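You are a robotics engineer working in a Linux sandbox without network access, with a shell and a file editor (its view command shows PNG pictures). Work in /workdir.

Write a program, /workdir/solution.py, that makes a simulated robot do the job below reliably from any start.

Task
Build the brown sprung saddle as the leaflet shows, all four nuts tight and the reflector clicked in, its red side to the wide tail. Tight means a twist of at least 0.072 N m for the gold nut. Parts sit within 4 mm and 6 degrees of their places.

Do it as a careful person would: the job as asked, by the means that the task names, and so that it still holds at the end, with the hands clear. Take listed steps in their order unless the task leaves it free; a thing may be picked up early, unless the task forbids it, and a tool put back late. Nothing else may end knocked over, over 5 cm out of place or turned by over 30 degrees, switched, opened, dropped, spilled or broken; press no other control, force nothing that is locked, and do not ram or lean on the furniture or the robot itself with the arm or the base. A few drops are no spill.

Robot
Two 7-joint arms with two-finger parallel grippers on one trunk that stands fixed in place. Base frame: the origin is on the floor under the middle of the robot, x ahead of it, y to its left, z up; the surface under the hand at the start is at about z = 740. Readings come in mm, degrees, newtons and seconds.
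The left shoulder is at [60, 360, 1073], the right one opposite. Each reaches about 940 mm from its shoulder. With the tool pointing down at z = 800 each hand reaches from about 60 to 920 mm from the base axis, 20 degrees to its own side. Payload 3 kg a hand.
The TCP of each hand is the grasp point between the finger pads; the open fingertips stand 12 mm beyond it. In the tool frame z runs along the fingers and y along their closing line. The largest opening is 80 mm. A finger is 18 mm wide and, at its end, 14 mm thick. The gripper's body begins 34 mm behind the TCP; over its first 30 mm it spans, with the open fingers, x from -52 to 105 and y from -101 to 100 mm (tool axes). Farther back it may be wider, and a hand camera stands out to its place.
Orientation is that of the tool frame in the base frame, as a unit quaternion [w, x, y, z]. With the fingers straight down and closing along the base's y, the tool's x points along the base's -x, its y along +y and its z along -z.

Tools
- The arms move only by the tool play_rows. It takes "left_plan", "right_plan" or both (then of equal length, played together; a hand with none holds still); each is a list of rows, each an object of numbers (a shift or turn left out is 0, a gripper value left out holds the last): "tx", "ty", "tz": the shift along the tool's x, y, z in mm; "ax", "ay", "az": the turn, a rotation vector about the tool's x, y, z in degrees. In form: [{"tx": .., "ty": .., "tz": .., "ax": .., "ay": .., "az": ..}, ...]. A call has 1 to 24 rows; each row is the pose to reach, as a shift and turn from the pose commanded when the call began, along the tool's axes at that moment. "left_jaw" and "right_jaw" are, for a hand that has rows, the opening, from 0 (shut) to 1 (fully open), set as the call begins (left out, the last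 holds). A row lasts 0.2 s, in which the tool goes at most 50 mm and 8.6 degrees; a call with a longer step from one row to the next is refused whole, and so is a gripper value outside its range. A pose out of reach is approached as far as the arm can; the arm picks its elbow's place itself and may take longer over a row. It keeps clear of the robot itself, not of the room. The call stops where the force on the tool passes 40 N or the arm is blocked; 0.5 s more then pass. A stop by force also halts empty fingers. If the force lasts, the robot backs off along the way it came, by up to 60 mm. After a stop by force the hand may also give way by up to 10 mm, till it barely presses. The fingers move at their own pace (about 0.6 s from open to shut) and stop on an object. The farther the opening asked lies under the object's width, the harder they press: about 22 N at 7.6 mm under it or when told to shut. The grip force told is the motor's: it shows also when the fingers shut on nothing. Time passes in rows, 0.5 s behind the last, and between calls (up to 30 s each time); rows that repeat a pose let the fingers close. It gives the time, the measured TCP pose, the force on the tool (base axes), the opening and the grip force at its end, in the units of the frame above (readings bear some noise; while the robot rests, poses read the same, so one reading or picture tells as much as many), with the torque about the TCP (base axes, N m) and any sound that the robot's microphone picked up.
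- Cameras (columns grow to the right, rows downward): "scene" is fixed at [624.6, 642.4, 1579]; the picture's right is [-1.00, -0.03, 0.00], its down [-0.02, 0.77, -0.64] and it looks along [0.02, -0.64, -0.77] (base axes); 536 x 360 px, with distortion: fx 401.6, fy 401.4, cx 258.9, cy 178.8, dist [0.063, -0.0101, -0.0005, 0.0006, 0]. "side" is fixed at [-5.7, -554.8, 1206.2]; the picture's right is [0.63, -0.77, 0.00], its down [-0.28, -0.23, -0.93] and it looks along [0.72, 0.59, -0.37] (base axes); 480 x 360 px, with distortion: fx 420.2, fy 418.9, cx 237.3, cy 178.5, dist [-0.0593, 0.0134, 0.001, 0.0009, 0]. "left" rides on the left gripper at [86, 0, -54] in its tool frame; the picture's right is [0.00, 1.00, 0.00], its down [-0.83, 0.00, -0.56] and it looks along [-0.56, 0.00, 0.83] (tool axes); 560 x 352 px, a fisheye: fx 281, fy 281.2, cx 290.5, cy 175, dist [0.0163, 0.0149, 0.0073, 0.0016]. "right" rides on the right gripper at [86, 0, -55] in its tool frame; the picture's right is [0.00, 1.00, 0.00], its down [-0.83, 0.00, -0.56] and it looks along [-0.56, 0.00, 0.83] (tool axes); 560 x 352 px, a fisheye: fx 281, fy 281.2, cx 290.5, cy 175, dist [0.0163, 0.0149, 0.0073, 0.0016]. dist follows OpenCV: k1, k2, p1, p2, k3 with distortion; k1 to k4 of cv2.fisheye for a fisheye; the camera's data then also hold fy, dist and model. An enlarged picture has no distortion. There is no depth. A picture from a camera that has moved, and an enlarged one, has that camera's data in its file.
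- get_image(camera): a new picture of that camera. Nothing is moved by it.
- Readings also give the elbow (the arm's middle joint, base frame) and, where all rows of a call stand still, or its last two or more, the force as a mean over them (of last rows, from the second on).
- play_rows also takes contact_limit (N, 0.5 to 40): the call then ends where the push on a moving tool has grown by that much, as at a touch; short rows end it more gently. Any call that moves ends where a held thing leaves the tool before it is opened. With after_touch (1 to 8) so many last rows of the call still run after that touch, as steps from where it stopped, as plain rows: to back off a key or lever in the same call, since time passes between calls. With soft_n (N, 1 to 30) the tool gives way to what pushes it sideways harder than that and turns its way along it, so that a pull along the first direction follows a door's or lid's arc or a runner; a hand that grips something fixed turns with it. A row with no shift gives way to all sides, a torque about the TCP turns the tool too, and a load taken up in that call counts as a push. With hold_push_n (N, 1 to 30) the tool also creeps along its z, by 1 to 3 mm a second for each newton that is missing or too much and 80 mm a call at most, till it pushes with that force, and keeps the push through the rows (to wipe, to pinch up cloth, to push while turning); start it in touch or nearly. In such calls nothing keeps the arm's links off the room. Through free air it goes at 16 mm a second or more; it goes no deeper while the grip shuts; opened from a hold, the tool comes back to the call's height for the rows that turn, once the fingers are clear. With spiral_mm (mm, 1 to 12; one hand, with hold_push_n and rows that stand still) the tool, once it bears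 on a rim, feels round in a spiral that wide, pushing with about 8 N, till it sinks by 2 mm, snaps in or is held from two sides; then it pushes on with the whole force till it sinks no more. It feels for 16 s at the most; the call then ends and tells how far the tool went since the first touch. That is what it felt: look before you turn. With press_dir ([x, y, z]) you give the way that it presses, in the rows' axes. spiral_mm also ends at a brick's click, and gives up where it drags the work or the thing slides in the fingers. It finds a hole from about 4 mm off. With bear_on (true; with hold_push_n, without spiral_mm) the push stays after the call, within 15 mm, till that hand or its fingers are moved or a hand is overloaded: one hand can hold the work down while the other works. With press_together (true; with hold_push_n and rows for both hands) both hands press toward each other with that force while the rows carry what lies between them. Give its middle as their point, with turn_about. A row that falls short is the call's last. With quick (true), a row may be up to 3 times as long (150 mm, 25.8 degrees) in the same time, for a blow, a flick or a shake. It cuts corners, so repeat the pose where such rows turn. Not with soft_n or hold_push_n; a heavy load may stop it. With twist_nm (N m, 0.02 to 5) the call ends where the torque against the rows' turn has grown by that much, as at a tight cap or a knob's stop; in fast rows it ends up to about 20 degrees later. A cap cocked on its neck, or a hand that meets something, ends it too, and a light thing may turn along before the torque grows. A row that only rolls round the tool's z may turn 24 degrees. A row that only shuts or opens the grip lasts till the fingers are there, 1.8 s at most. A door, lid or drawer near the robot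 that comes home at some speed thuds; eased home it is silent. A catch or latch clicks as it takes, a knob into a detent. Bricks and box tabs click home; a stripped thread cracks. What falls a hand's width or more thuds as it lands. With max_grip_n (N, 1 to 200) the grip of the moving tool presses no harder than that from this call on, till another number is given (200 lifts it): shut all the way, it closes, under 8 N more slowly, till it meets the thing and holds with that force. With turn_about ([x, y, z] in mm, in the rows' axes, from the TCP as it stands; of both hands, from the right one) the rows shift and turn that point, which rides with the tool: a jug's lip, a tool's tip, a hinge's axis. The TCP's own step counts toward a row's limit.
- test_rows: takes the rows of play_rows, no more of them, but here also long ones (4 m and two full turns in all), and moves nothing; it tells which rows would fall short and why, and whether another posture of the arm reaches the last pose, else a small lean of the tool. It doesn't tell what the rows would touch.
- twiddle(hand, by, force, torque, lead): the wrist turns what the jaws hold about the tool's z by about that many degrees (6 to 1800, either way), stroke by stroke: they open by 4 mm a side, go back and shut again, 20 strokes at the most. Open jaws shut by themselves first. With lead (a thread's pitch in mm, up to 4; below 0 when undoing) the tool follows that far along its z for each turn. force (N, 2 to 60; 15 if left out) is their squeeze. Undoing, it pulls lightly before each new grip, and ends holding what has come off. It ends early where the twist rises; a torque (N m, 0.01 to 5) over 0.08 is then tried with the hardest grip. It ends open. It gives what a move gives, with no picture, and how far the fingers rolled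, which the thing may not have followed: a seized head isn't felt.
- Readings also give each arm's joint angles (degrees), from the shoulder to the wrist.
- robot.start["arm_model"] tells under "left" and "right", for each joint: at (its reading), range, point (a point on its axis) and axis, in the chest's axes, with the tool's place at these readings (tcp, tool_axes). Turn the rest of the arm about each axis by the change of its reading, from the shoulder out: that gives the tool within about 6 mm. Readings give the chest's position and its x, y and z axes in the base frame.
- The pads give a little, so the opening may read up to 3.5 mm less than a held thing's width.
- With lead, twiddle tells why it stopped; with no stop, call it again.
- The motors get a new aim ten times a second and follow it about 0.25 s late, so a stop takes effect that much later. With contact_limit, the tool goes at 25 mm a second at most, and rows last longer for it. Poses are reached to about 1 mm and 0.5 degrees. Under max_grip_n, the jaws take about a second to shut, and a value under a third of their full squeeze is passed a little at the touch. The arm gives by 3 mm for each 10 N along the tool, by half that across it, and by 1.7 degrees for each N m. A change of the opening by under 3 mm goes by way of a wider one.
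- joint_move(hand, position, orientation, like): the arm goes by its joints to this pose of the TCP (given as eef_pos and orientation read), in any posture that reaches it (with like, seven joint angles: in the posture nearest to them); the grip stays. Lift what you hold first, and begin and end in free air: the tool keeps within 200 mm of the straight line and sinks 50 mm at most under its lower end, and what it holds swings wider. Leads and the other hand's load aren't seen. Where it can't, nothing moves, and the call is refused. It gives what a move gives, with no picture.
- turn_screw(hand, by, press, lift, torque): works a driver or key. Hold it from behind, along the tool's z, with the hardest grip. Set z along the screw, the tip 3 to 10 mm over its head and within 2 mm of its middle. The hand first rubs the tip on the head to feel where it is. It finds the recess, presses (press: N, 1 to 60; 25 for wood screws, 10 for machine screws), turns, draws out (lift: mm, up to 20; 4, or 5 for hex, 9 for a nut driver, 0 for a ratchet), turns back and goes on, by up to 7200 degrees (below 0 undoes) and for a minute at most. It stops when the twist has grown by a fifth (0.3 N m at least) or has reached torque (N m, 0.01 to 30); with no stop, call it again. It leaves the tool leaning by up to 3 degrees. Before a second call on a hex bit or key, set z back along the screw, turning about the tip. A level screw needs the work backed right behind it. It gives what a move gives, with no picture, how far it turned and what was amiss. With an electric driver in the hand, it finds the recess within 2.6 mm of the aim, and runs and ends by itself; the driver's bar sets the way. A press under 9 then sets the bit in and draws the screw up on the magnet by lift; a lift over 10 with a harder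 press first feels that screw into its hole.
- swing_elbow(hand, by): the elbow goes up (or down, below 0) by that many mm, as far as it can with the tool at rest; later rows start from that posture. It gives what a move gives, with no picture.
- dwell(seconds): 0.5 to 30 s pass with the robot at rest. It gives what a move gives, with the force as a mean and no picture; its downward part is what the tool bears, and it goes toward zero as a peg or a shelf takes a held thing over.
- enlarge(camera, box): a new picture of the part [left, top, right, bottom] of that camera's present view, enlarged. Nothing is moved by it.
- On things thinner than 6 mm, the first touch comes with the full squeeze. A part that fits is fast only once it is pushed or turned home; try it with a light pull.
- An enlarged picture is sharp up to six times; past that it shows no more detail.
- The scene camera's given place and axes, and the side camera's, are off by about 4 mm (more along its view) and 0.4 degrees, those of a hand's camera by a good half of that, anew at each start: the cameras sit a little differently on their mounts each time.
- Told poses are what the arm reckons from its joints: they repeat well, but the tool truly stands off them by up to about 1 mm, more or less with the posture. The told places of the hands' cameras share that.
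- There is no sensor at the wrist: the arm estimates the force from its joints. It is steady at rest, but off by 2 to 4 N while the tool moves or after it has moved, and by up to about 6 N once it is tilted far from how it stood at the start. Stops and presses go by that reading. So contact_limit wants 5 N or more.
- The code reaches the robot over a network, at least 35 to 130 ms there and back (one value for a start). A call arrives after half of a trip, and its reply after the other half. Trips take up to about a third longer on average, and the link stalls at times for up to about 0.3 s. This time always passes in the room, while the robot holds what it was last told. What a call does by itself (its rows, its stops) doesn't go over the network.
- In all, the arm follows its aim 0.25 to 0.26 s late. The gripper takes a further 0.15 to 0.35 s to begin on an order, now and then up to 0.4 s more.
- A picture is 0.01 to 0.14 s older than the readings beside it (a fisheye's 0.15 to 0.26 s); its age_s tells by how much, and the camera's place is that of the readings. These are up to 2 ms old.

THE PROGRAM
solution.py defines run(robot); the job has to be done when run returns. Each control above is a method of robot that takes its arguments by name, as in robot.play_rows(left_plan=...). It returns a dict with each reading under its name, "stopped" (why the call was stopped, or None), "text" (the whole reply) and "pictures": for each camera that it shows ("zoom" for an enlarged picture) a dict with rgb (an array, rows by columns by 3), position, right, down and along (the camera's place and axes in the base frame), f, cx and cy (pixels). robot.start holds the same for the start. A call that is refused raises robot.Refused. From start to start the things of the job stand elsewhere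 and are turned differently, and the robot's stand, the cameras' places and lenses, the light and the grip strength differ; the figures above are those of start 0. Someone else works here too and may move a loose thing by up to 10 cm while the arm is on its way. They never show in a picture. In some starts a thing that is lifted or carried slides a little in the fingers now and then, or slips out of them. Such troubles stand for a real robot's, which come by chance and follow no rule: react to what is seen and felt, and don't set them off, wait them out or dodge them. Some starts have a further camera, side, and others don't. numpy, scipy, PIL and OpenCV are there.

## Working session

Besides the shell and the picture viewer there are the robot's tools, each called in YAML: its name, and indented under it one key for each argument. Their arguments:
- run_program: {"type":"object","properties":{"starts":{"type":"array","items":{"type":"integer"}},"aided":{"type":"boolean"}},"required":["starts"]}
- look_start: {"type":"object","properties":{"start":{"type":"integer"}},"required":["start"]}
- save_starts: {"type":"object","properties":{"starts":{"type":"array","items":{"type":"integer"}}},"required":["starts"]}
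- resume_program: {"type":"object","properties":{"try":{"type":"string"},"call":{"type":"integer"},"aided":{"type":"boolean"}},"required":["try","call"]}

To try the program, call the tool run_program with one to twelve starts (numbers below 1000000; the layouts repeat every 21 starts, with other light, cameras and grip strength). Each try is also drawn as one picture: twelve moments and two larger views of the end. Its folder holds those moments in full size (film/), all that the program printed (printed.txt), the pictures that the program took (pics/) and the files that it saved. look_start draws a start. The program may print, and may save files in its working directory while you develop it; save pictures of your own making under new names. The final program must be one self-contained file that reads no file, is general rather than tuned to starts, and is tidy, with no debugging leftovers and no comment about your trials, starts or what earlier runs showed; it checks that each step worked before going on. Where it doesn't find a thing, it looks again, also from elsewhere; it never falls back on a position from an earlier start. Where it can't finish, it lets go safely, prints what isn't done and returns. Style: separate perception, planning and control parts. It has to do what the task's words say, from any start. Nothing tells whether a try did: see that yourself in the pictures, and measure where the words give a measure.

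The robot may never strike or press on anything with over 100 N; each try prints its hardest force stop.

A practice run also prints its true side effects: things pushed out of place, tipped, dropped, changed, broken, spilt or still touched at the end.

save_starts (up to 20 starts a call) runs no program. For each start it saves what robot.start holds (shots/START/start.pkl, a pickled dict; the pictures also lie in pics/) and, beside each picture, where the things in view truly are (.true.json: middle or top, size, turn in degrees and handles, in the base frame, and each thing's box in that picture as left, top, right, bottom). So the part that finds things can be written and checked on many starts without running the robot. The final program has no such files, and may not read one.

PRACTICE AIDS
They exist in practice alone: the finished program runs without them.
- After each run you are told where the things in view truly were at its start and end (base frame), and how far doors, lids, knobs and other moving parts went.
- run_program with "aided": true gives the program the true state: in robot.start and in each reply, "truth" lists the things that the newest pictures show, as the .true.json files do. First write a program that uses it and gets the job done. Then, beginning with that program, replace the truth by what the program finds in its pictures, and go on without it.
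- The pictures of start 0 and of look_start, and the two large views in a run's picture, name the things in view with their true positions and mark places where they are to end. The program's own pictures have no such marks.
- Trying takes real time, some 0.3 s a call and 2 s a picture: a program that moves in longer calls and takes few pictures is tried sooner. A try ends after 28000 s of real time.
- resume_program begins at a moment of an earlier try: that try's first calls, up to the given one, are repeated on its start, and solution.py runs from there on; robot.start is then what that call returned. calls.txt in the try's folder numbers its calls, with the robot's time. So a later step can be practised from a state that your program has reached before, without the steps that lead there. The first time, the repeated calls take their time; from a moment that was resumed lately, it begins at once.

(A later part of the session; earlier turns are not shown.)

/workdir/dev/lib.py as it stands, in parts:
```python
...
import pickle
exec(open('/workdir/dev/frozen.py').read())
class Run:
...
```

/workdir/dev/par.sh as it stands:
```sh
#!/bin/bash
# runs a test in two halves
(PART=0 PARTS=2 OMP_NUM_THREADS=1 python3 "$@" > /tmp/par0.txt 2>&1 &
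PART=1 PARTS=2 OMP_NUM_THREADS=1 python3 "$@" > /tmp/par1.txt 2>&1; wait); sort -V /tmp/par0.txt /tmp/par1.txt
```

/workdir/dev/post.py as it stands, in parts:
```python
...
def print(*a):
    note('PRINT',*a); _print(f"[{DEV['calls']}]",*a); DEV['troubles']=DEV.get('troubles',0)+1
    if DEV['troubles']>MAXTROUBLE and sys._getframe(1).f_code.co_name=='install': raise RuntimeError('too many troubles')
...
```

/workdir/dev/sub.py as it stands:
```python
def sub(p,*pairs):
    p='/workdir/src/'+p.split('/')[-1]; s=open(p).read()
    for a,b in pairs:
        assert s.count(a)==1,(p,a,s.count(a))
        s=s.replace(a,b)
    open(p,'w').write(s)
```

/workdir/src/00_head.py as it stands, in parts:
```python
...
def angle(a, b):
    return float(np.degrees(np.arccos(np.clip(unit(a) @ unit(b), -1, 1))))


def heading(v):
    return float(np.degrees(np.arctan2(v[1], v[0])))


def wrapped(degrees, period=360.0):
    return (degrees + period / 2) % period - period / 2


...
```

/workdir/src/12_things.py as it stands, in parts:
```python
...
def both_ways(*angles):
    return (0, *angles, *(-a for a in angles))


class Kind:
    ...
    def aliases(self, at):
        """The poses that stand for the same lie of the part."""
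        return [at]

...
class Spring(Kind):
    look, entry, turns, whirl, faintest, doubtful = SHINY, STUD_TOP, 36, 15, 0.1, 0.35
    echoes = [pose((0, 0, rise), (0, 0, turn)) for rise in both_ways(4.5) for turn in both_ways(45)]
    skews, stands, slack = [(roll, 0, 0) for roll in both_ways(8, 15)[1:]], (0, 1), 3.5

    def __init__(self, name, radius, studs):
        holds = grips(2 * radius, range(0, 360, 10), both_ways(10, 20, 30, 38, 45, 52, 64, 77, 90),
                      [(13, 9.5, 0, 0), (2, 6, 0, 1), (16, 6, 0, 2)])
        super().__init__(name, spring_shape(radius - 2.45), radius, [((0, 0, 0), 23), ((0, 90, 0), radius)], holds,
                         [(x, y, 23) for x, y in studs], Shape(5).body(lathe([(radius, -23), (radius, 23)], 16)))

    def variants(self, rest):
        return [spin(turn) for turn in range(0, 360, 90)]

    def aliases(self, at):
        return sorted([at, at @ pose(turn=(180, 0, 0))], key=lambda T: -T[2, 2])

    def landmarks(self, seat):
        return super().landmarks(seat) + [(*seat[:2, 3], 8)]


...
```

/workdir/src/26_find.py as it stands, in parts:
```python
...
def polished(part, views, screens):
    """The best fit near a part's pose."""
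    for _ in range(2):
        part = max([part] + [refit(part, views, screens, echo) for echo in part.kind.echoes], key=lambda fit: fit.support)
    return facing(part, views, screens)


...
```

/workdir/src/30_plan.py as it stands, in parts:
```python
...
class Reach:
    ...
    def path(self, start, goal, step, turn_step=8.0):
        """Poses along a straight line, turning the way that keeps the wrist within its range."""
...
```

```bash
cd /workdir; cat > dev/springtest.py <<'E'
import sys,time; sys.path.insert(0,'dev')
import lib
from lib import *
part=int(os.environ.get('PART',0)); parts=int(os.environ.get('PARTS',1))
for n,d in enumerate(sorted(glob.glob('runs/02[1-3]_*'))):
    if n%parts!=part or not os.path.exists(d+'/log.pkl'): continue
    R=Run(d[5:])
    for k,l in enumerate(R.log):
        if l['f']!='polished': continue
        if 'spring' not in str(l['out']): continue
        e=R[k]; old=e['out']
        if not isinstance(old.kind,Spring): continue
        t0=time.time(); new=polished(*e['args']); dt=time.time()-t0
        T=[t for t in e['truth'] if 'coil' in t['name']]; t=min(T,key=lambda t:np.linalg.norm(old.at[:3,3]-t['centre']))
        def er(p): 
            a=p.kind.aliases(p.at)[0]
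            return f"{p.support:.2f} {(p.at[:3,3]-t['centre']).round(1)} tilt {angle(a[:3,2],UP)-min(t['tilt'],180-t['tilt']):.0f} ph {wrapped(heading(a[:3,0])-t['yaw']):.0f}"
        if max(np.linalg.norm(p.at[:3,3]-t['centre']) for p in (old,new))>2.8 or k<14: print(d[5:],k,er(old),'->',er(new),f'{dt:.1f}s',flush=True)
E
cat dev/frozen.py | head -30
python3 - <<'E'
import sys; sys.path.insert(0,'/workdir/dev')
from sub import sub
sub('12_things.py',("for rise in both_ways(4.5) for turn in both_ways(45)]","for rise in both_ways(4.5) for turn in range(0, 360, 45)]"))
E
time dev/par.sh dev/springtest.py
```

```text
PICS={}
def _shapes():
    d={n:globals()[n] for n in ('SHELL','RIM','STUDS_SHAPE','WORK_BOARD','LEAFLET')}
    for k in KINDS: d[k.name+'.shape']=k.shape; d[k.name+'.bulk']=k.bulk
    return d
_HANDS={}
def freeze(o):
    if isinstance(o,(list,tuple)): return type(o)(freeze(x) for x in o)
    if isinstance(o,dict): return {k:freeze(v) for k,v in o.items()}
    if isinstance(o,Kind): return {'@':'kind','name':o.name}
    if isinstance(o,Shape):
        for n,s in _shapes().items():
            if s is o: return {'@':'shape','name':n}
        return {'@':'hand','opening':_HANDS.get(id(o),80)}
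    if isinstance(o,View):
        p=o.picture
        if '#' not in p:
            p['#']=len(PICS); PICS[p['#']]=dict(p,rgb=cv2.imencode('.jpg',p['rgb'],[cv2.IMWRITE_JPEG_QUALITY,96,cv2.IMWRITE_JPEG_SAMPLING_FACTOR,0x111111])[1])
        return {'@':'view','frame':o.frame,'pic':p['#'],'screens':freeze(o.screens)}
    if isinstance(o,Scene): return {'@':'scene',**freeze({k:getattr(o,k) for k in('board','saddle','leaflet','loose','fitted')})}
    if isinstance(o,Arm): return {'@':'arm',**freeze({k:v for k,v in vars(o).items() if k not in('robot','camera')})}
    if type(o).__name__ in('Part','Fit','Pick','Strokes','Reach','Drag'): return {'@':'obj','cls':type(o).__name__,**freeze(vars(o))}
    if isinstance(o,Relief): return None
    return o
def thaw(o,pics=None):
    if isinstance(o,(list,tuple)): return type(o)(thaw(x,pics) for x in o)
    if not isinstance(o,dict): return o
    t=o.get('@'); d={k:thaw(v,pics) for k,v in o.items() if k!='@'}
    if t is None: return d
    if t=='kind': return [k for k in KINDS if k.name==d['name']][0]
021_start1 12 0.72 [ 0.2  0.8 -1.8] tilt 1 ph -3 -> 0.72 [ 0.2  0.8 -1.7] tilt 1 ph -3 4.0s
021_start2 12 0.64 [-0.1  0.2 -0.3] tilt 0 ph 20 -> 0.64 [-0.1  0.2 -0.3] tilt 0 ph 20 5.0s
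021_start4 13 0.65 [ 0.2 -0.8 -1. ] tilt 0 ph -9 -> 0.65 [ 0.  -0.7  0.4] tilt 0 ph 35 3.9s
021_start4 49 0.64 [ 1.6 -1.  -2.1] tilt 4 ph -82 -> 0.64 [ 1.6 -0.9 -2. ] tilt 4 ph -81 3.5s
021_start6 12 0.58 [-0.4  1.9  0.7] tilt 0 ph 43 -> 0.58 [-0.5  1.9  0.7] tilt 0 ph 42 3.8s
021_start7 12 0.60 [ 1.2  0.5 -1.4] tilt 1 ph -34 -> 0.62 [ 1.4  0.9 -0.8] tilt 0 ph 8 3.9s
021_start8 11 0.60 [-0.4  0.2  0.7] tilt 0 ph 41 -> 0.60 [-0.4  0.1  0.8] tilt 0 ph 41 3.7s
021_start8 22 0.53 [-4.1 -0.   6. ] tilt 4 ph -75 -> 0.53 [-4.1 -0.1  6. ] tilt 4 ph -75 5.2s
021_start9 12 0.63 [ 0.5  1.1 -0.3] tilt 0 ph 2 -> 0.62 [ 0.6  1.  -1.6] tilt 1 ph -43 3.6s
021_start9 30 0.50 [-0.2  1.6  5.6] tilt 1 ph -21 -> 0.54 [ 1.5  0.7 -2.2] tilt 0 ph 68 3.5s
021_start10 13 0.66 [ 0.4  0.3 -0.8] tilt 0 ph 11 -> 0.66 [ 0.4  0.3 -0.8] tilt 0 ph 11 4.5s
021_start11 12 0.58 [ 0.1 -0.4 -0.6] tilt 0 ph 5 -> 0.59 [ 0.1 -0.3 -0.8] tilt 0 ph 4 5.9s
021_start15 12 0.64 [ 1.9  0.5 -0.3] tilt 0 ph -0 -> 0.63 [ 1.9  0.5 -0.2] tilt 0 ph 1 4.6s
021_start17 12 0.60 [ 0.8 -1.1 -1.3] tilt 1 ph -27 -> 0.60 [ 0.8 -1.1 -1.3] tilt 1 ph -26 6.1s
021_start17 105 0.60 [  3.6  -4.  -10.1] tilt 1 ph 132 -> 0.61 [  4.4  -3.3 -11.7] tilt 0 ph -93 2.8s
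022_start1 11 0.66 [ 1.2  0.2 -0.4] tilt 0 ph 32 -> 0.66 [ 1.2  0.2 -0.4] tilt 0 ph 32 3.7s
022_start11 11 0.57 [-0.5 -0.6 -1.1] tilt 1 ph -29 -> 0.57 [-0.1 -0.5  0.5] tilt 1 ph 152 3.5s
023_start4 10 0.69 [ 0.2 -0.1 -0.3] tilt 0 ph -2 -> 0.69 [ 0.2 -0.1 -0.3] tilt 0 ph -2 3.4s
023_start4 13 0.66 [ 0.  -0.5 -0.3] tilt 1 ph -6 -> 0.68 [ 0.2 -0.3 -0.6] tilt 1 ph -3 3.7s
023_start4 21 0.62 [-2.9 -0.4  1.6] tilt 2 ph 1 -> 0.61 [-3.5 -1.7  2.4] tilt 5 ph -43 3.5s
023_start4 22 0.64 [11.2  0.8 -9.6] tilt 7 ph -131 -> 0.64 [11.2  0.8 -9.6] tilt 7 ph -131 3.3s
023_start4 31 0.61 [ 1.7  0.4 -5.1] tilt 5 ph 119 -> 0.65 [ 0.5  1.  -0.9] tilt 0 ph 28 3.6s
023_start12 11 0.66 [ 0.6 -0.5 -2.5] tilt -1 ph -18 -> 0.66 [-0.2 -0.3 -1.1] tilt -0 ph -19 3.7s
023_start12 21 0.57 [ 1.9  0.8 -3.3] tilt 7 ph -119 -> 0.56 [ 2.5  1.6 -2.9] tilt 9 ph -30 3.4s
023_start12 36 0.62 [-0.7  0.6  5.2] tilt 1 ph 6 -> 0.61 [ 0.7  0.8 -3.8] tilt 2 ph 6 3.9s
023_start13 11 0.64 [0.8 1.8 0. ] tilt 1 ph -7 -> 0.63 [ 0.9  2.1 -0.1] tilt 0 ph 1 3.7s
023_start14 11 0.59 [ 1.8  0.4 -0.8] tilt 3 ph -169 -> 0.59 [ 1.8  0.5 -0.9] tilt 4 ph -171 4.3s
023_start16 11 0.64 [-0.9  1.1 -0.8] tilt 1 ph -2 -> 0.65 [-1.1  1.  -0.5] tilt 1 ph 2 3.5s
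023_start17 11 0.61 [ 0.5 -0.9 -0. ] tilt 1 ph 10 -> 0.61 [ 1.  -0.7 -0.8] tilt 1 ph 9 5.1s
023_start17 27 0.36 [ 8.8 -4.2  1.7] tilt 80 ph 18 -> 0.38 [2.5 2.2 5.1] tilt 72 ph 8 3.1s
023_start17 52 0.46 [-4.7 -0.9 -1.7] tilt -0 ph 180 -> 0.55 [ 0.5 -0.8 -1.5] tilt -0 ph 0 4.4s
023_start18 12 0.58 [ 0.5 -0.2 -1. ] tilt 0 ph 27 -> 0.58 [ 0.5 -0.2 -0.9] tilt 0 ph 26 4.5s
023_start18 21 0.52 [ 0.6 -1.3 -4.3] tilt 2 ph 18 -> 0.52 [ 0.6 -1.3 -4.3] tilt 2 ph 18 3.5s
023_start21 11 0.64 [ 0.5  0.7 -0.3] tilt 1 ph -1 -> 0.64 [ 0.5  0.7 -0.3] tilt 1 ph -2 4.0s
023_start24 12 0.61 [ 0.6  1.  -0.6] tilt 0 ph 0 -> 0.61 [ 0.5  0.9 -0.5] tilt 0 ph 1 3.7s
023_start26 11 0.64 [ 1.  -0.7 -1.9] tilt 1 ph -20 -> 0.63 [ 1.2 -0.7 -1.1] tilt 0 ph 23 5.4s
023_start31 11 0.66 [-0.2  0.1 -0.6] tilt 1 ph 14 -> 0.66 [-0.2 -0.2  1. ] tilt 1 ph 60 5.9s
023_start40 11 0.59 [-0.4  0.5  0.2] tilt 1 ph 30 -> 0.59 [-0.4  0.5  0.1] tilt 1 ph 30 3.8s
real	5m0.564s
user	8m47.703s
sys	0m0.763s
```

```bash
cd /workdir && ls && wc -l src/*.py && cat src/00_head.py src/10_model.py
```

```text
dev
pics
runs
shots
solution.py
src
src_016
src_021
start0
view
    82 src/00_head.py
   150 src/10_model.py
   289 src/12_things.py
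   207 src/20_view.py
   117 src/24_scene.py
   246 src/26_find.py
   405 src/30_plan.py
   133 src/40_arm.py
   125 src/42_crew.py
   283 src/44_job.py
  2037 total
"""Builds the sprung saddle: springs, caps, rail frame, nuts and reflector, in the leaflet's order.

The file has four parts: the shapes of the things, perception, planning and control.
Lengths are in mm and angles in degrees; poses are 4 x 4 matrices in the robot's base frame.
"""
import copy
import functools
import itertools

import cv2
import numpy as np
from scipy.spatial import ConvexHull
from scipy.spatial.transform import Rotation

UP = np.array([0.0, 0.0, 1.0])
DOWN = np.diag([-1.0, 1.0, -1.0, 1.0])  # a tool that points down and closes along y


def unit(v):
    v = np.asarray(v, float)
    return v / np.maximum(np.linalg.norm(v, axis=-1, keepdims=True), 1e-9)


def pose(at=(0, 0, 0), turn=(0, 0, 0)):
    """The pose at a place, turned by a rotation vector or a rotation matrix."""
    T = np.eye(4)
    T[:3, :3] = turn if np.ndim(turn) == 2 else Rotation.from_rotvec(turn, degrees=True).as_matrix()
    T[:3, 3] = at
    return T


def spin(degrees):
    return pose(turn=(0, 0, degrees))


def tipped(degrees):
    return pose(turn=(0, degrees, 0))


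def inverse(T):
    return np.linalg.inv(T)


def carry(T, points):
    """Points given in the frame T, expressed in T's parent frame."""
    return np.asarray(points, float) @ T[:3, :3].T + T[:3, 3]


def shifted(T, by):
    return pose(by) @ T


def rotvec(T):
    return Rotation.from_matrix(T[:3, :3]).as_rotvec(degrees=True)


def angle(a, b):
    return float(np.degrees(np.arccos(np.clip(unit(a) @ unit(b), -1, 1))))


def heading(v):
    return float(np.degrees(np.arctan2(v[1], v[0])))


def wrapped(degrees, period=360.0):
    return (degrees + period / 2) % period - period / 2


def distance(A, B):
    return float(np.linalg.norm(A[:3, 3] - B[:3, 3]))


def twist_between(A, B):
    return float(np.linalg.norm(rotvec(inverse(A) @ B)))


def swing(a, b):
    """The smallest turn that brings direction a onto direction b."""
    axis = np.cross(a, b)
    if np.linalg.norm(axis) < 1e-9:
        axis = np.cross(a, [0.6, 0.8, 0.1])
    return pose(turn=unit(axis) * angle(a, b))


# ======================================================================================================================
# Shapes: what the things look like, as edges that a camera can find
# ======================================================================================================================

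ANY, YELLOW, DARK, RED, BRIGHT, SHINY = range(6)  # how a thing looks, and so what lies on the inner side of its edges


def ring(radius, z, sides=32, centre=(0, 0), phase=0.0):
    a = np.radians(phase) + np.arange(sides) * 2 * np.pi / sides
    return np.c_[centre[0] + radius * np.cos(a), centre[1] + radius * np.sin(a), np.full(sides, float(z))]


def lathe(profile, sides=32, centre=(0, 0)):
    """The corners of a turned body, from (radius, height) pairs."""
    return np.vstack([ring(r, z, sides, centre) for r, z in profile])


def block(xs, ys, zs):
    return np.array(list(itertools.product(xs, ys, zs)), float)


def around(centre, radius):
    """Points on a ball."""
    return centre + radius * unit([p for p in itertools.product((-1, 0, 1), repeat=3) if any(p)])


def along(a, b, spacing):
    n = max(1, int(round(np.linalg.norm(b - a) / spacing)))
    return a + np.outer((np.arange(n) + 0.5) / n, b - a)


def faces_of(corners):
    """The distinct face planes of the corners' convex hull, as outward normal and offset."""
    return np.unique(np.round(ConvexHull(corners).equations, 5), axis=0)


def behind_faces(planes, points, eye, slack=0.15):
    """Which points are hidden from the eye by the convex body with these face planes."""
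    start = points @ planes[:, :3].T + planes[:, 3] + slack
    rate = (eye - points) @ planes[:, :3].T
    t = -start / np.where(np.abs(rate) < 1e-9, 1e-9, rate)
    enter = np.where(rate < 0, t, 0).max(1)
    leave = np.where(rate >= 0, t, 1).min(1)
    return np.maximum(enter, 0) < np.minimum(leave, 1)


def off_segment(points, a, b):
    """How far each point lies from the segment between a and b."""
    share = np.clip((points - a) @ (b - a) / ((b - a) @ (b - a)), 0, 1)
    return np.linalg.norm(points - a - np.outer(share, b - a), axis=1)


class Shape:
    """A thing made of convex bodies, lines drawn on them and round wires."""

    def __init__(self, spacing):
        self.spacing = spacing
        self.edges = np.empty((0, 14))  # point, tangent, the two faces' normals, kind as outline, kind as crease
        self.wires = np.empty((0, 8))  # point, tangent, radius, kind
        self.bodies = []  # the face planes and the corners of each

    def _add(self, a, b, n1, n2, outline, crease):
        points = along(a, b, self.spacing)
        rest = np.r_[unit(b - a), n1, n2, outline, crease]
        self.edges = np.vstack([self.edges, np.c_[points, np.tile(rest, (len(points), 1))]])

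    def body(self, corners, outline=-1, crease=-1, keep=None):
        """Adds a convex body, with edges of the given kinds (-1 for none) wherever keep accepts their middle."""
        hull = ConvexHull(corners)
        self.bodies.append((faces_of(corners), corners))
        for i, (simplex, neighbours) in enumerate(zip(hull.simplices, hull.neighbors)):
            for k, j in enumerate(neighbours):
                n1, n2 = hull.equations[i, :3], hull.equations[j, :3]
                a, b = corners[np.delete(simplex, k)]
                if j > i and n1 @ n2 < 0.99999 and max(outline, crease) >= 0 and (keep is None or keep((a + b) / 2)):
                    self._add(a, b, n1, n2, outline, crease if n1 @ n2 < 0.82 else -1)
        return self

    def line(self, points, facing, kind=ANY, closed=True):
        """Adds a line on a face; seen from that face's side, the inner side lies to the left of its run."""
        points = np.asarray(points, float)
        for a, b in list(zip(points, np.roll(points, -1, 0)))[:None if closed else -1]:
            outward = 0.01 * unit(np.cross(b - a, facing))
            self._add(a, b, facing + outward, facing + outward, -1, kind)
        return self

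    def wire(self, points, radius, kind=ANY):
        for a, b in zip(points[:-1], points[1:]):
            middles = along(np.asarray(a, float), np.asarray(b, float), self.spacing)
            rest = np.r_[unit(np.subtract(b, a)), radius, kind]
            self.wires = np.vstack([self.wires, np.c_[middles, np.tile(rest, (len(middles), 1))]])
        return self

    def corners(self):
        return np.vstack([corners for _, corners in self.bodies] + [self.wires[:, :3]])

    def before_dark(self):
        """The same shape for a background that may be darker than its dark edges."""
        shape = copy.deepcopy(self)
        for kinds in (shape.edges[:, 12:], shape.wires[:, 7:]):
            kinds[kinds == DARK] = ANY
        return shape

    def balls(self):
        """The middle and radius of a ball round each body."""
        middles = [corners.mean(0) for _, corners in self.bodies]
        radii = [np.linalg.norm(corners - m, axis=1).max() for (_, corners), m in zip(self.bodies, middles)]
        return np.reshape(middles, (-1, 3)), np.array(radii)

    def hides(self, points, eye):
        """Which points this shape hides from the eye; all in the shape's own frame."""
        hidden = np.zeros(len(points), bool)
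        if not len(points):
            return hidden
        middle = points.mean(0)
        spread = np.linalg.norm(points - middle, axis=1).max()
        for k in np.flatnonzero(off_segment(self.balls[0], middle, eye) < self.balls[1] + spread):
            hidden |= behind_faces(self.bodies[k][0], points, eye)
        wires = self.wires[off_segment(self.wires[:, :3], middle, eye) < self.wires[:, 6] + spread]
        if len(wires):
            rays, centres = unit(points - eye), wires[:, :3] - eye
            depth = rays @ centres.T
            miss = (centres ** 2).sum(1) - depth ** 2
            nearer = depth < np.linalg.norm(points - eye, axis=1)[:, None] - wires[:, 6]
            hidden |= (nearer & (miss < (0.9 * wires[:, 6]) ** 2)).any(1)
        return hidden

    def contour(self, eye):
        """The edges seen from the eye: points, tangents, outward normals across the line of sight, and kinds."""
        E, W = self.edges, self.wires
        sight = eye - E[:, :3]
        front1, front2 = (E[:, 6:9] * sight).sum(1) > 0, (E[:, 9:12] * sight).sum(1) > 0
        kinds = np.where(front1 != front2, E[:, 12], np.where(front1, E[:, 13], -1))
        E, sight, kinds = E[kinds >= 0], sight[kinds >= 0], kinds[kinds >= 0]
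        normals = unit(np.cross(E[:, 3:6], sight))
        mean = E[:, 6:9] + E[:, 9:12]
        drawn = (E[:, 6:9] == E[:, 9:12]).all(1, keepdims=True)
        outward = np.where(drawn, np.cross(E[:, 3:6], sight), mean)
        normals *= np.sign((normals * outward).sum(1))[:, None]
        W = np.vstack([W, W * [1, 1, 1, -1, -1, -1, 1, 1]])
        across = unit(np.cross(W[:, 3:6], eye - W[:, :3]))
        points = np.vstack([E[:, :3], W[:, :3] + across * W[:, 6:7]])
        tangents, normals = np.vstack([E[:, 3:6], W[:, 3:6]]), np.vstack([normals, across])
        kinds = np.r_[kinds, W[:, 7]].astype(int)
        seen = ~self.hides(points, eye)
        return points[seen], tangents[seen], normals[seen], kinds[seen]
```

```bash
cd /workdir && cat src/12_things.py
```

```text
# The saddle's frame lies on its white floor, with x toward the nose; the board's frame coincides with it at the start.
TABLE_TOP = 740.0  # in the base frame
TABLE, BOARD, STUD_TOP, SOCKET = -90.0, -78.0, 67.0, -108.0
STUDS = [(-60.0, 55.0), (-60.0, -55.0), (58.0, 33.0), (58.0, -33.0)]
PITCH, THREAD_START, NUT_SEAT = 1.25, 70.6, 63.0  # a nut's middle when it meets its stud, and when it is home
BOARD_SLAB = block((-160, 160), (-360, 360), (TABLE, BOARD))
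HALF_OUTLINE = [(-145, 12), (-138, 42), (-120, 72), (-100, 90), (-60, 109), (-25, 115), (10, 110), (50, 96), (100, 72),
                (130, 52), (141, 34), (143, 12)]
OUTLINE = np.array([(x, -y, 0.0) for x, y in HALF_OUTLINE] + [(x, y, 0.0) for x, y in HALF_OUTLINE[::-1]])


def shell_shape(rim_kind=-1):
    """The saddle's body with its brown rim."""
    rim = OUTLINE - 10.5 * unit(np.cross(np.roll(OUTLINE, -1, 0) - np.roll(OUTLINE, 1, 0), UP))
    layers = [OUTLINE * share + z * UP for share, z in ((0.97, -2), (1.0, -18), (0.88, -50), (0.55, -75))]
    return Shape(6).body(np.vstack(layers)).wire(np.vstack([rim, rim[:1]]), 10.5, rim_kind)


def studs_shape():
    """What stands on the saddle's floor: the four studs on their bosses, and the reflector's socket."""
    shape = Shape(1.5)
    for stud, boss in zip(STUDS, (15.4, 15.4, 11.15, 11.15)):
        shape.body(lathe([(4, 8), (4, STUD_TOP - 1.6), (3, STUD_TOP)], 16, stud), ANY, keep=lambda m: m[2] > 9)
        shape.body(lathe([(boss, 0), (boss, 4.1), (boss - 2.7, 8)], 24, stud), ANY, ANY, keep=lambda m: m[2] > 4)
    shape.body(block((SOCKET - 7.2, SOCKET + 7.2), (-16.3, 16.3), (0, 10)), ANY, ANY, keep=lambda m: m[2] > 9)
    return shape.line(block((SOCKET - 4.35, SOCKET + 4.35), (-13.3, 13.3), (10,))[[0, 2, 3, 1]], UP, DARK)


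def posts_shape():
    """The dark posts of the jig that holds the saddle."""
    shape = Shape(6)
    for (x, y), side in itertools.product(((-115, 90), (65, 104)), (1, -1)):
        shape.body(lathe([(8, BOARD), (8, -16)], 12, (x, side * y)))
    return shape


def board_shape():
    """The work board with its jig posts, pegs and rests."""
    shape = posts_shape().body(BOARD_SLAB)
    for x0, x1 in ((3, 34), (123, 150)):
        shape.body(block((x0, x1), (165, 326), (BOARD, BOARD + 9)))
    for peg in ((-41, 186), (-41, 260), (-50, -185), (-50, -250)):
        shape.body(lathe([(8, BOARD), (8, BOARD + 6)], 12, peg))
    for post in itertools.product((10, 62), (-190, -245)):
        shape.body(lathe([(5, BOARD), (5, BOARD + 12)], 12, post))
    return shape.body(block((115, 134), (-233, -197), (BOARD, BOARD + 9)))


def leaflet_shape():
    """The leaflet on its stand; the frame lies on the table under the middle of its lower edge."""
    sheet = np.array([(0, 211, 9), (0, -211, 9), (150, -211, 269), (150, 211, 269)], float)
    stand = np.vstack([sheet + (0.5, 0, 0), sheet * (1, 1, 0) + (0.5, 0, 0)])
    return Shape(12).body(stand).line(sheet, unit((-260, 0, 150)), BRIGHT)


def spring_shape(radius):
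    turns = np.linspace(-2.5, 2.5, 141)
    heights = np.interp(turns, [-2.5, -1.73, 1.73, 2.5], [-21.4, -18.4, 18.4, 21.4])
    angles = 2 * np.pi * (turns + 2.5)
    return Shape(4).wire(np.c_[radius * np.cos(angles), radius * np.sin(angles), heights], 2.25)


def cap_shape(radius, spigot):
    shape = Shape(1.5).body(lathe([(radius, -1.4), (radius, 5.1), (radius - 0.9, 6)]), YELLOW, ANY)
    shape.body(lathe([(spigot, -6), (spigot, -1.4)]), ANY, ANY, keep=lambda m: m[2] < -2)
    return shape.line(ring(4.5, 6, 20), UP).line(ring(4.5, -6, 20)[::-1], -UP)


def nut_shape():
    """The flanged nut, with a pair of flats facing along y."""
    shape = Shape(0.8).body(lathe([(8.7, -4), (8.7, -3.33), (6.5, -2.2)], 24), YELLOW)
    shape.body(np.vstack([ring(13.1 / np.sqrt(3), z, 6) for z in (-3.5, 3.6)]), YELLOW, ANY)
    return shape.line(ring(4.2, 3.6, 20), UP).line(ring(4.2, -4, 20)[::-1], -UP)


def rail_shape():
    shape = Shape(2.0).wire([(59, -21, 0), (59, 21, 0)], 2.8, DARK)
    for side in (1, -1):
        for eye in ((-59, 55 * side), (59, 33 * side)):
            loop = ring(8.2, 0, 20, eye)
            shape.wire(np.vstack([loop, loop[:1]]), 2.8, DARK)
        for run in ([(-62.5, 43.5, 0), (-69.8, 20, 0), (-69.8, 0, 0)],
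                    [(-51.1, 46, 0.4), (-43.5, 37.2, 0.9), (-26.8, 21.4, 11.7), (28.3, 21.4, 11.7), (43.1, 24, 0.8)]):
            shape.wire(np.array(run) * (1, side, 1), 2.8, DARK)
    return shape


def reflector_shape():
    """The reflector, tab down, with its red side toward -x."""
    shape = Shape(1.2).body(np.vstack([around(c, 2.5) for c in block((-2.7, 2.7), (-25.3, 25.3), (-5.4, 17.5))]), DARK)
    tab = [block((-3.3, 3.3), (-12.6, 12.6), (-18.8, -7.9)), block((-2.1, 2.1), (-11.4, 11.4), (-20,))]
    shape.body(np.vstack(tab), DARK)
    return shape.line(block((-6,), (25.7, -25.7), (-6.6, 18))[[0, 2, 3, 1]], np.array([-1.0, 0, 0]), RED)


SHELL, RIM, STUDS_SHAPE = shell_shape(), shell_shape(RED), studs_shape()
JIG_POSTS, WORK_BOARD, LEAFLET = posts_shape(), board_shape(), leaflet_shape()

# The hand, in the tool's frame.
FINGERTIP, WIDEST = 12.0, 80.0
FINGERS_BOX, SURVEY_BOX = (140, 220, 440, 352), (100, 0, 480, 270)  # parts of the hand camera's picture
MOUNT = pose((85.7, 0, -54.6), np.array([[0, -0.8268, -0.5625], [1, 0, 0], [0, -0.5625, 0.8268]]))
PALM = [np.vstack([block((-17, 17), (-103, 103), (-34,)), block((-32, 32), (-103, 103), (-110,))]),
        np.vstack([block((-52, -27), (-16, 16), (z,)) for z in (-42, -82)]),
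        np.vstack([block((72, 108), (-13, 13), (-43,)), block((25, 108), (-13, 13), (-100,))])]


def finger_blocks(inner, outer):
    """The space that a finger sweeps between two openings, as the pad's and the shank's eight corners."""
    near, far = inner / 2, outer / 2
    return (np.vstack([block((-9, 9), (near, far + 14), (z,)) for z in (FINGERTIP, -7)]),
            np.vstack([block((-10, 10), (near + 4, far + 19), (-7,)), block((-11, 11), (near + 8, far + 27), (-38,))]))


@functools.lru_cache(maxsize=None)
def hand_shape(opening):
    """What the hand hides from its own camera."""
    shape = Shape(5).body(PALM[0] + (3, 0, 1))
    for side, corners in itertools.product((1, -1), finger_blocks(opening, opening)):
        shape.body(np.vstack([corners + c for c in block((-1, 1.5), (-0.5, 2), (-1.5, 1))]) * (1, side, 1))
    return shape


def pads_shape(opening):
    """The dark pads' outline as the camera sees it, about the camera's place."""
    shape = Shape(0.5)
    runs = [((10.07, 1.5, 8.81), (10.07, 7.5, 8.81)), ((10.19, 8.13, 6.51), (10.86, 8.03, -6.55)),
            ((10.89, 6.69, -6.81), (-5.84, 6.72, -6.77)), ((-5.84, 6.2, -6.77), (-5.84, 1.0, -6.77))]
    for side, run in itertools.product((1, -1), runs):
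        ends = (np.array(run) + (0, opening / 2, 0)) * (1, side, 1) - MOUNT[:3, 3]
        shape.line(ends[::-side], np.array([0.6, 0, -0.8]), DARK, closed=False)
    return shape


def grip_pose(turn, lean, height, past=0.0, aside=0.0):
    """The tool's pose in a part's frame: it closes across the part's axis, its tips reaching past that height on it."""
    if past == 0:  # a leaning pad's low corner is kept from sinking far
        aside = np.clip(aside + lean / 8, -5, 5)
    return spin(turn) @ pose((0, 0, height), (0, lean, 0)) @ DOWN @ pose((aside, 0, past - FINGERTIP))


def grips(width, turns, leans, holds, lean_cost=0.1):
    """The ways to grip a part, as (pose, width, cost); a hold is (height, past, aside, cost)."""
    holds = [(grip_pose(0, lean, *hold), cost + min(abs(lean), 45) * lean_cost)
             for lean, (*hold, cost) in itertools.product(leans, holds)]
    return [(spin(turn) @ grip, width, cost) for turn in turns for grip, cost in holds]


def both_ways(*angles):
    return (0, *angles, *(-a for a in angles))


class Kind:
    """A sort of loose part: how it looks, how it comes to rest, how it is gripped and where it belongs."""

    turns = None  # for a part that may sit at any turn about its axis: at how many turns its grips are listed
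    wobble, whirl = 6, 0  # how far, in tilt and in turn, it may lie off a guess
    echoes = [pose()]  # small moves after which many of its edges lie on edges again
    faintest, doubtful, sure = 0.2, 0.25, 0.45  # the least score on a chart and support to count; a close view's good support
    false_peaks, runner_up = 5, 0.5  # how many other things may outscore it on a chart; the share of the best score worth trying
    skews = ()  # turns of the hand against a grip that the closing fingers take out by turning the part
    steepest = 0.28  # how far from level the fingers may close on it, as a sine
    stands = (0,)  # in which of its rests it may be put down for a new grip
    presses, overshoot, slack = (12, 12), 2.5, 2.5  # the forces that seat it, how far to aim below, how high it may stay
    clicks = False  # whether it is heard to come home

    def __init__(self, name, shape, radius, rests, holds, seats, bulk=None):
        self.name, self.shape, self.bulk, self.radius = name, shape, bulk or shape, radius
        self.rests = [pose((0, 0, height), turn) for turn, height in rests]
        self.grips, self.widths, self.costs = (np.array(column) for column in zip(*holds))
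        self.seats = [pose(seat) for seat in seats]

    def variants(self, rest):
        """Moves of the part that leave its top view much as it is, but not its edges."""
        return [pose()]

    def aliases(self, at):
        """The poses that stand for the same lie of the part."""
        return [at]

    def support(self, fit):
        """How well a fit of its shape shows that the part is there."""
        return fit.support * min(1.0, len(fit.weights) / 40)

    def landmarks(self, seat):
        """The places on the saddle that a view must take in for lining the part up with its seat."""
        return [(*seat[:2, 3], STUD_TOP - 6)]


class Spring(Kind):
    look, entry, turns, whirl, faintest, doubtful = SHINY, STUD_TOP, 36, 15, 0.1, 0.35
    echoes = [pose((0, 0, rise), (0, 0, turn)) for rise in both_ways(4.5) for turn in range(0, 360, 45)]
    skews, stands, slack = [(roll, 0, 0) for roll in both_ways(8, 15)[1:]], (0, 1), 3.5

    def __init__(self, name, radius, studs):
        holds = grips(2 * radius, range(0, 360, 10), both_ways(10, 20, 30, 38, 45, 52, 64, 77, 90),
                      [(13, 9.5, 0, 0), (2, 6, 0, 1), (16, 6, 0, 2)])
        super().__init__(name, spring_shape(radius - 2.45), radius, [((0, 0, 0), 23), ((0, 90, 0), radius)], holds,
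                         [(x, y, 23) for x, y in studs], Shape(5).body(lathe([(radius, -23), (radius, 23)], 16)))

    def variants(self, rest):
        return [spin(turn) for turn in range(0, 360, 90)]

    def aliases(self, at):
        return sorted([at, at @ pose(turn=(180, 0, 0))], key=lambda T: -T[2, 2])

    def landmarks(self, seat):
        return super().landmarks(seat) + [(*seat[:2, 3], 8)]


class Cap(Kind):
    look, entry, turns, wobble, faintest = YELLOW, 26, 36, 18, 0.25
    steepest, slack = 0.45, 8.0  # far down its stud it may be let go, if the pads meet the spring first
    echoes = [pose((0, 0, 2.3), (0, 0, turn)) @ tipped(flip + tilt) @ pose((0, 0, -2.3)) for flip in (0, 180)
              for turn, tilt in [(0, 0)] + [(turn, 20) for turn in range(0, 360, 90)]]

    def __init__(self, name, radius, spigot, studs):
        holds = [(height, 0, aside, cost + abs(aside) / 4) for height, cost in ((-1.2, 0), (1, 1.5)) for aside in both_ways(4)]
        super().__init__(name, cap_shape(radius, spigot), radius, [((0, 0, 0), 6), ((0, 180, 0), 6)],
                         grips(2 * radius, range(0, 360, 10), both_ways(7, 14, 21, 28, 35, 42), holds),
                         [(x, y, 47) for x, y in studs])


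class Rail(Kind):
    look, entry, wobble, whirl, runner_up = DARK, 14, 2, 5, 0.85

    def __init__(self):
        super().__init__("rail frame", rail_shape(), 70, [((0, 0, 0), 3), ((180, 0, 0), 14)],
                         grips(48.6, (0, 180), both_ways(10, 20, 30), [(11.7, 14, 0, 0), (11.7, 8, 0, 1)]), [(-1, 0, 56)])

    def landmarks(self, seat):
        return [(*stud, STUD_TOP - 6) for stud in STUDS]


class Nut(Kind):
    look, entry, turns, wobble, whirl, faintest, sure = YELLOW, 8, 24, 3, 15, 0.08, 0.4
    echoes = [spin(turn) @ tipped(flip) for turn in (0, 20, 40) for flip in (0, 180)]
    presses, overshoot, slack = (8, 8), 5.0, 2.0

    def __init__(self):
        holds = []
        for turn in range(0, 360, 15):
            off_flats = abs(wrapped(turn, 60))
            width, cost = 13.0 * np.cos(np.radians(30 - off_flats)) / np.cos(np.radians(30)), 7 * (off_flats > 0)
            holds += grips(width, [turn], both_ways(7, 14, 21, 28, 35, 42), [(-1.5, 0, 0, cost), (0.5, 0, 0, cost + 4)], 0.25)
        super().__init__("nut", nut_shape(), 8.7, [((0, 0, 0), 4), ((0, 180, 0), 4)], holds, [(x, y, NUT_SEAT) for x, y in STUDS])

    def variants(self, rest):
        return [spin(0), spin(30)]


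class Reflector(Kind):
    look, entry, whirl, sure, false_peaks, runner_up = DARK, 10, 12, 0.5, 10, 0.0
    echoes = [pose((x, y, z)) for x, y, z in np.vstack([np.zeros(3), 4 * np.eye(3), -4 * np.eye(3)])]
    skews, stands = [(roll, 0, yaw) for roll in both_ways(8, 15, 21, 26, 31) for yaw in both_ways(14, 22, 30)][1:], (0, 1)
    presses, overshoot, slack, clicks = (18, 24), 9.0, 1.5, True

    def __init__(self):
        leans = both_ways(10, 20, 30, 38, 45, 52)
        shallow = [(height, past, aside, cost) for height, past, cost in ((8, 1, 1.5), (13, 3, 3)) for aside in (5, -5)]
        holds = (grips(55.6, (0, 180), leans, [(9, 9, 0, 0), (13, 5, 0, 1.5)] + shallow)
                 + grips(55.6, (0, 180), both_ways(64, 77, 90, 103, 116, 128)[1:], [(6, 2.5, 0, 0)] + shallow[:2])
                 + grips(11.5, (90, 270), leans, [(9, 9, 0, 3), (14, 5, 0, 4)])
                 + [(shifted(grip, (0, end, 0)), width, cost) for end in (-26, 26)
                    for grip, width, cost in grips(11.5, (90, 270), both_ways(*range(5, 46, 5)), [(15, 2, 0, 7)])])
        super().__init__("reflector", reflector_shape(), 22, [((0, 0, 0), 20), ((0, 90, 0), 5.5), ((0, -90, 0), 6)], holds,
                         [(SOCKET, 0, 20)])
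        self.steepest = np.minimum(0.55, 15.6 / self.widths)

    def variants(self, rest):
        """Seen aslant, or with its shadow beside it, a standing reflector charts like a lying one."""
        upright = [inverse(self.rests[rest]) @ self.rests[0] @ pose((x, 0, 0), (0, 0, turn))
                   for x in both_ways(8) for turn in (0, 180)]
        return upright * (rest < 2) + [pose(turn=(turn, 0, 0)) for turn in (0, 180)] * (rest > 0)

    def support(self, fit):
        """Any straight dark edge bears its long sides out, so its ends have to show as well."""
        return min(fit.support, 1.1 * fit.support_facing(fit.at[:3, 1]))

    def landmarks(self, seat):
        return [(SOCKET, -9, 10), (SOCKET, 9, 10)]


WIDE_SPRING, SLIM_SPRING = Spring("wide spring", 21.4, STUDS[:2]), Spring("slim spring", 17.0, STUDS[2:])
LARGE_CAP, SMALL_CAP = Cap("large cap", 21.4, 14.0, STUDS[:2]), Cap("small cap", 17.0, 10.2, STUDS[2:])
RAIL, NUT, REFLECTOR = Rail(), Nut(), Reflector()
KINDS = [WIDE_SPRING, SLIM_SPRING, LARGE_CAP, SMALL_CAP, RAIL, NUT, REFLECTOR]  # in the leaflet's order
```

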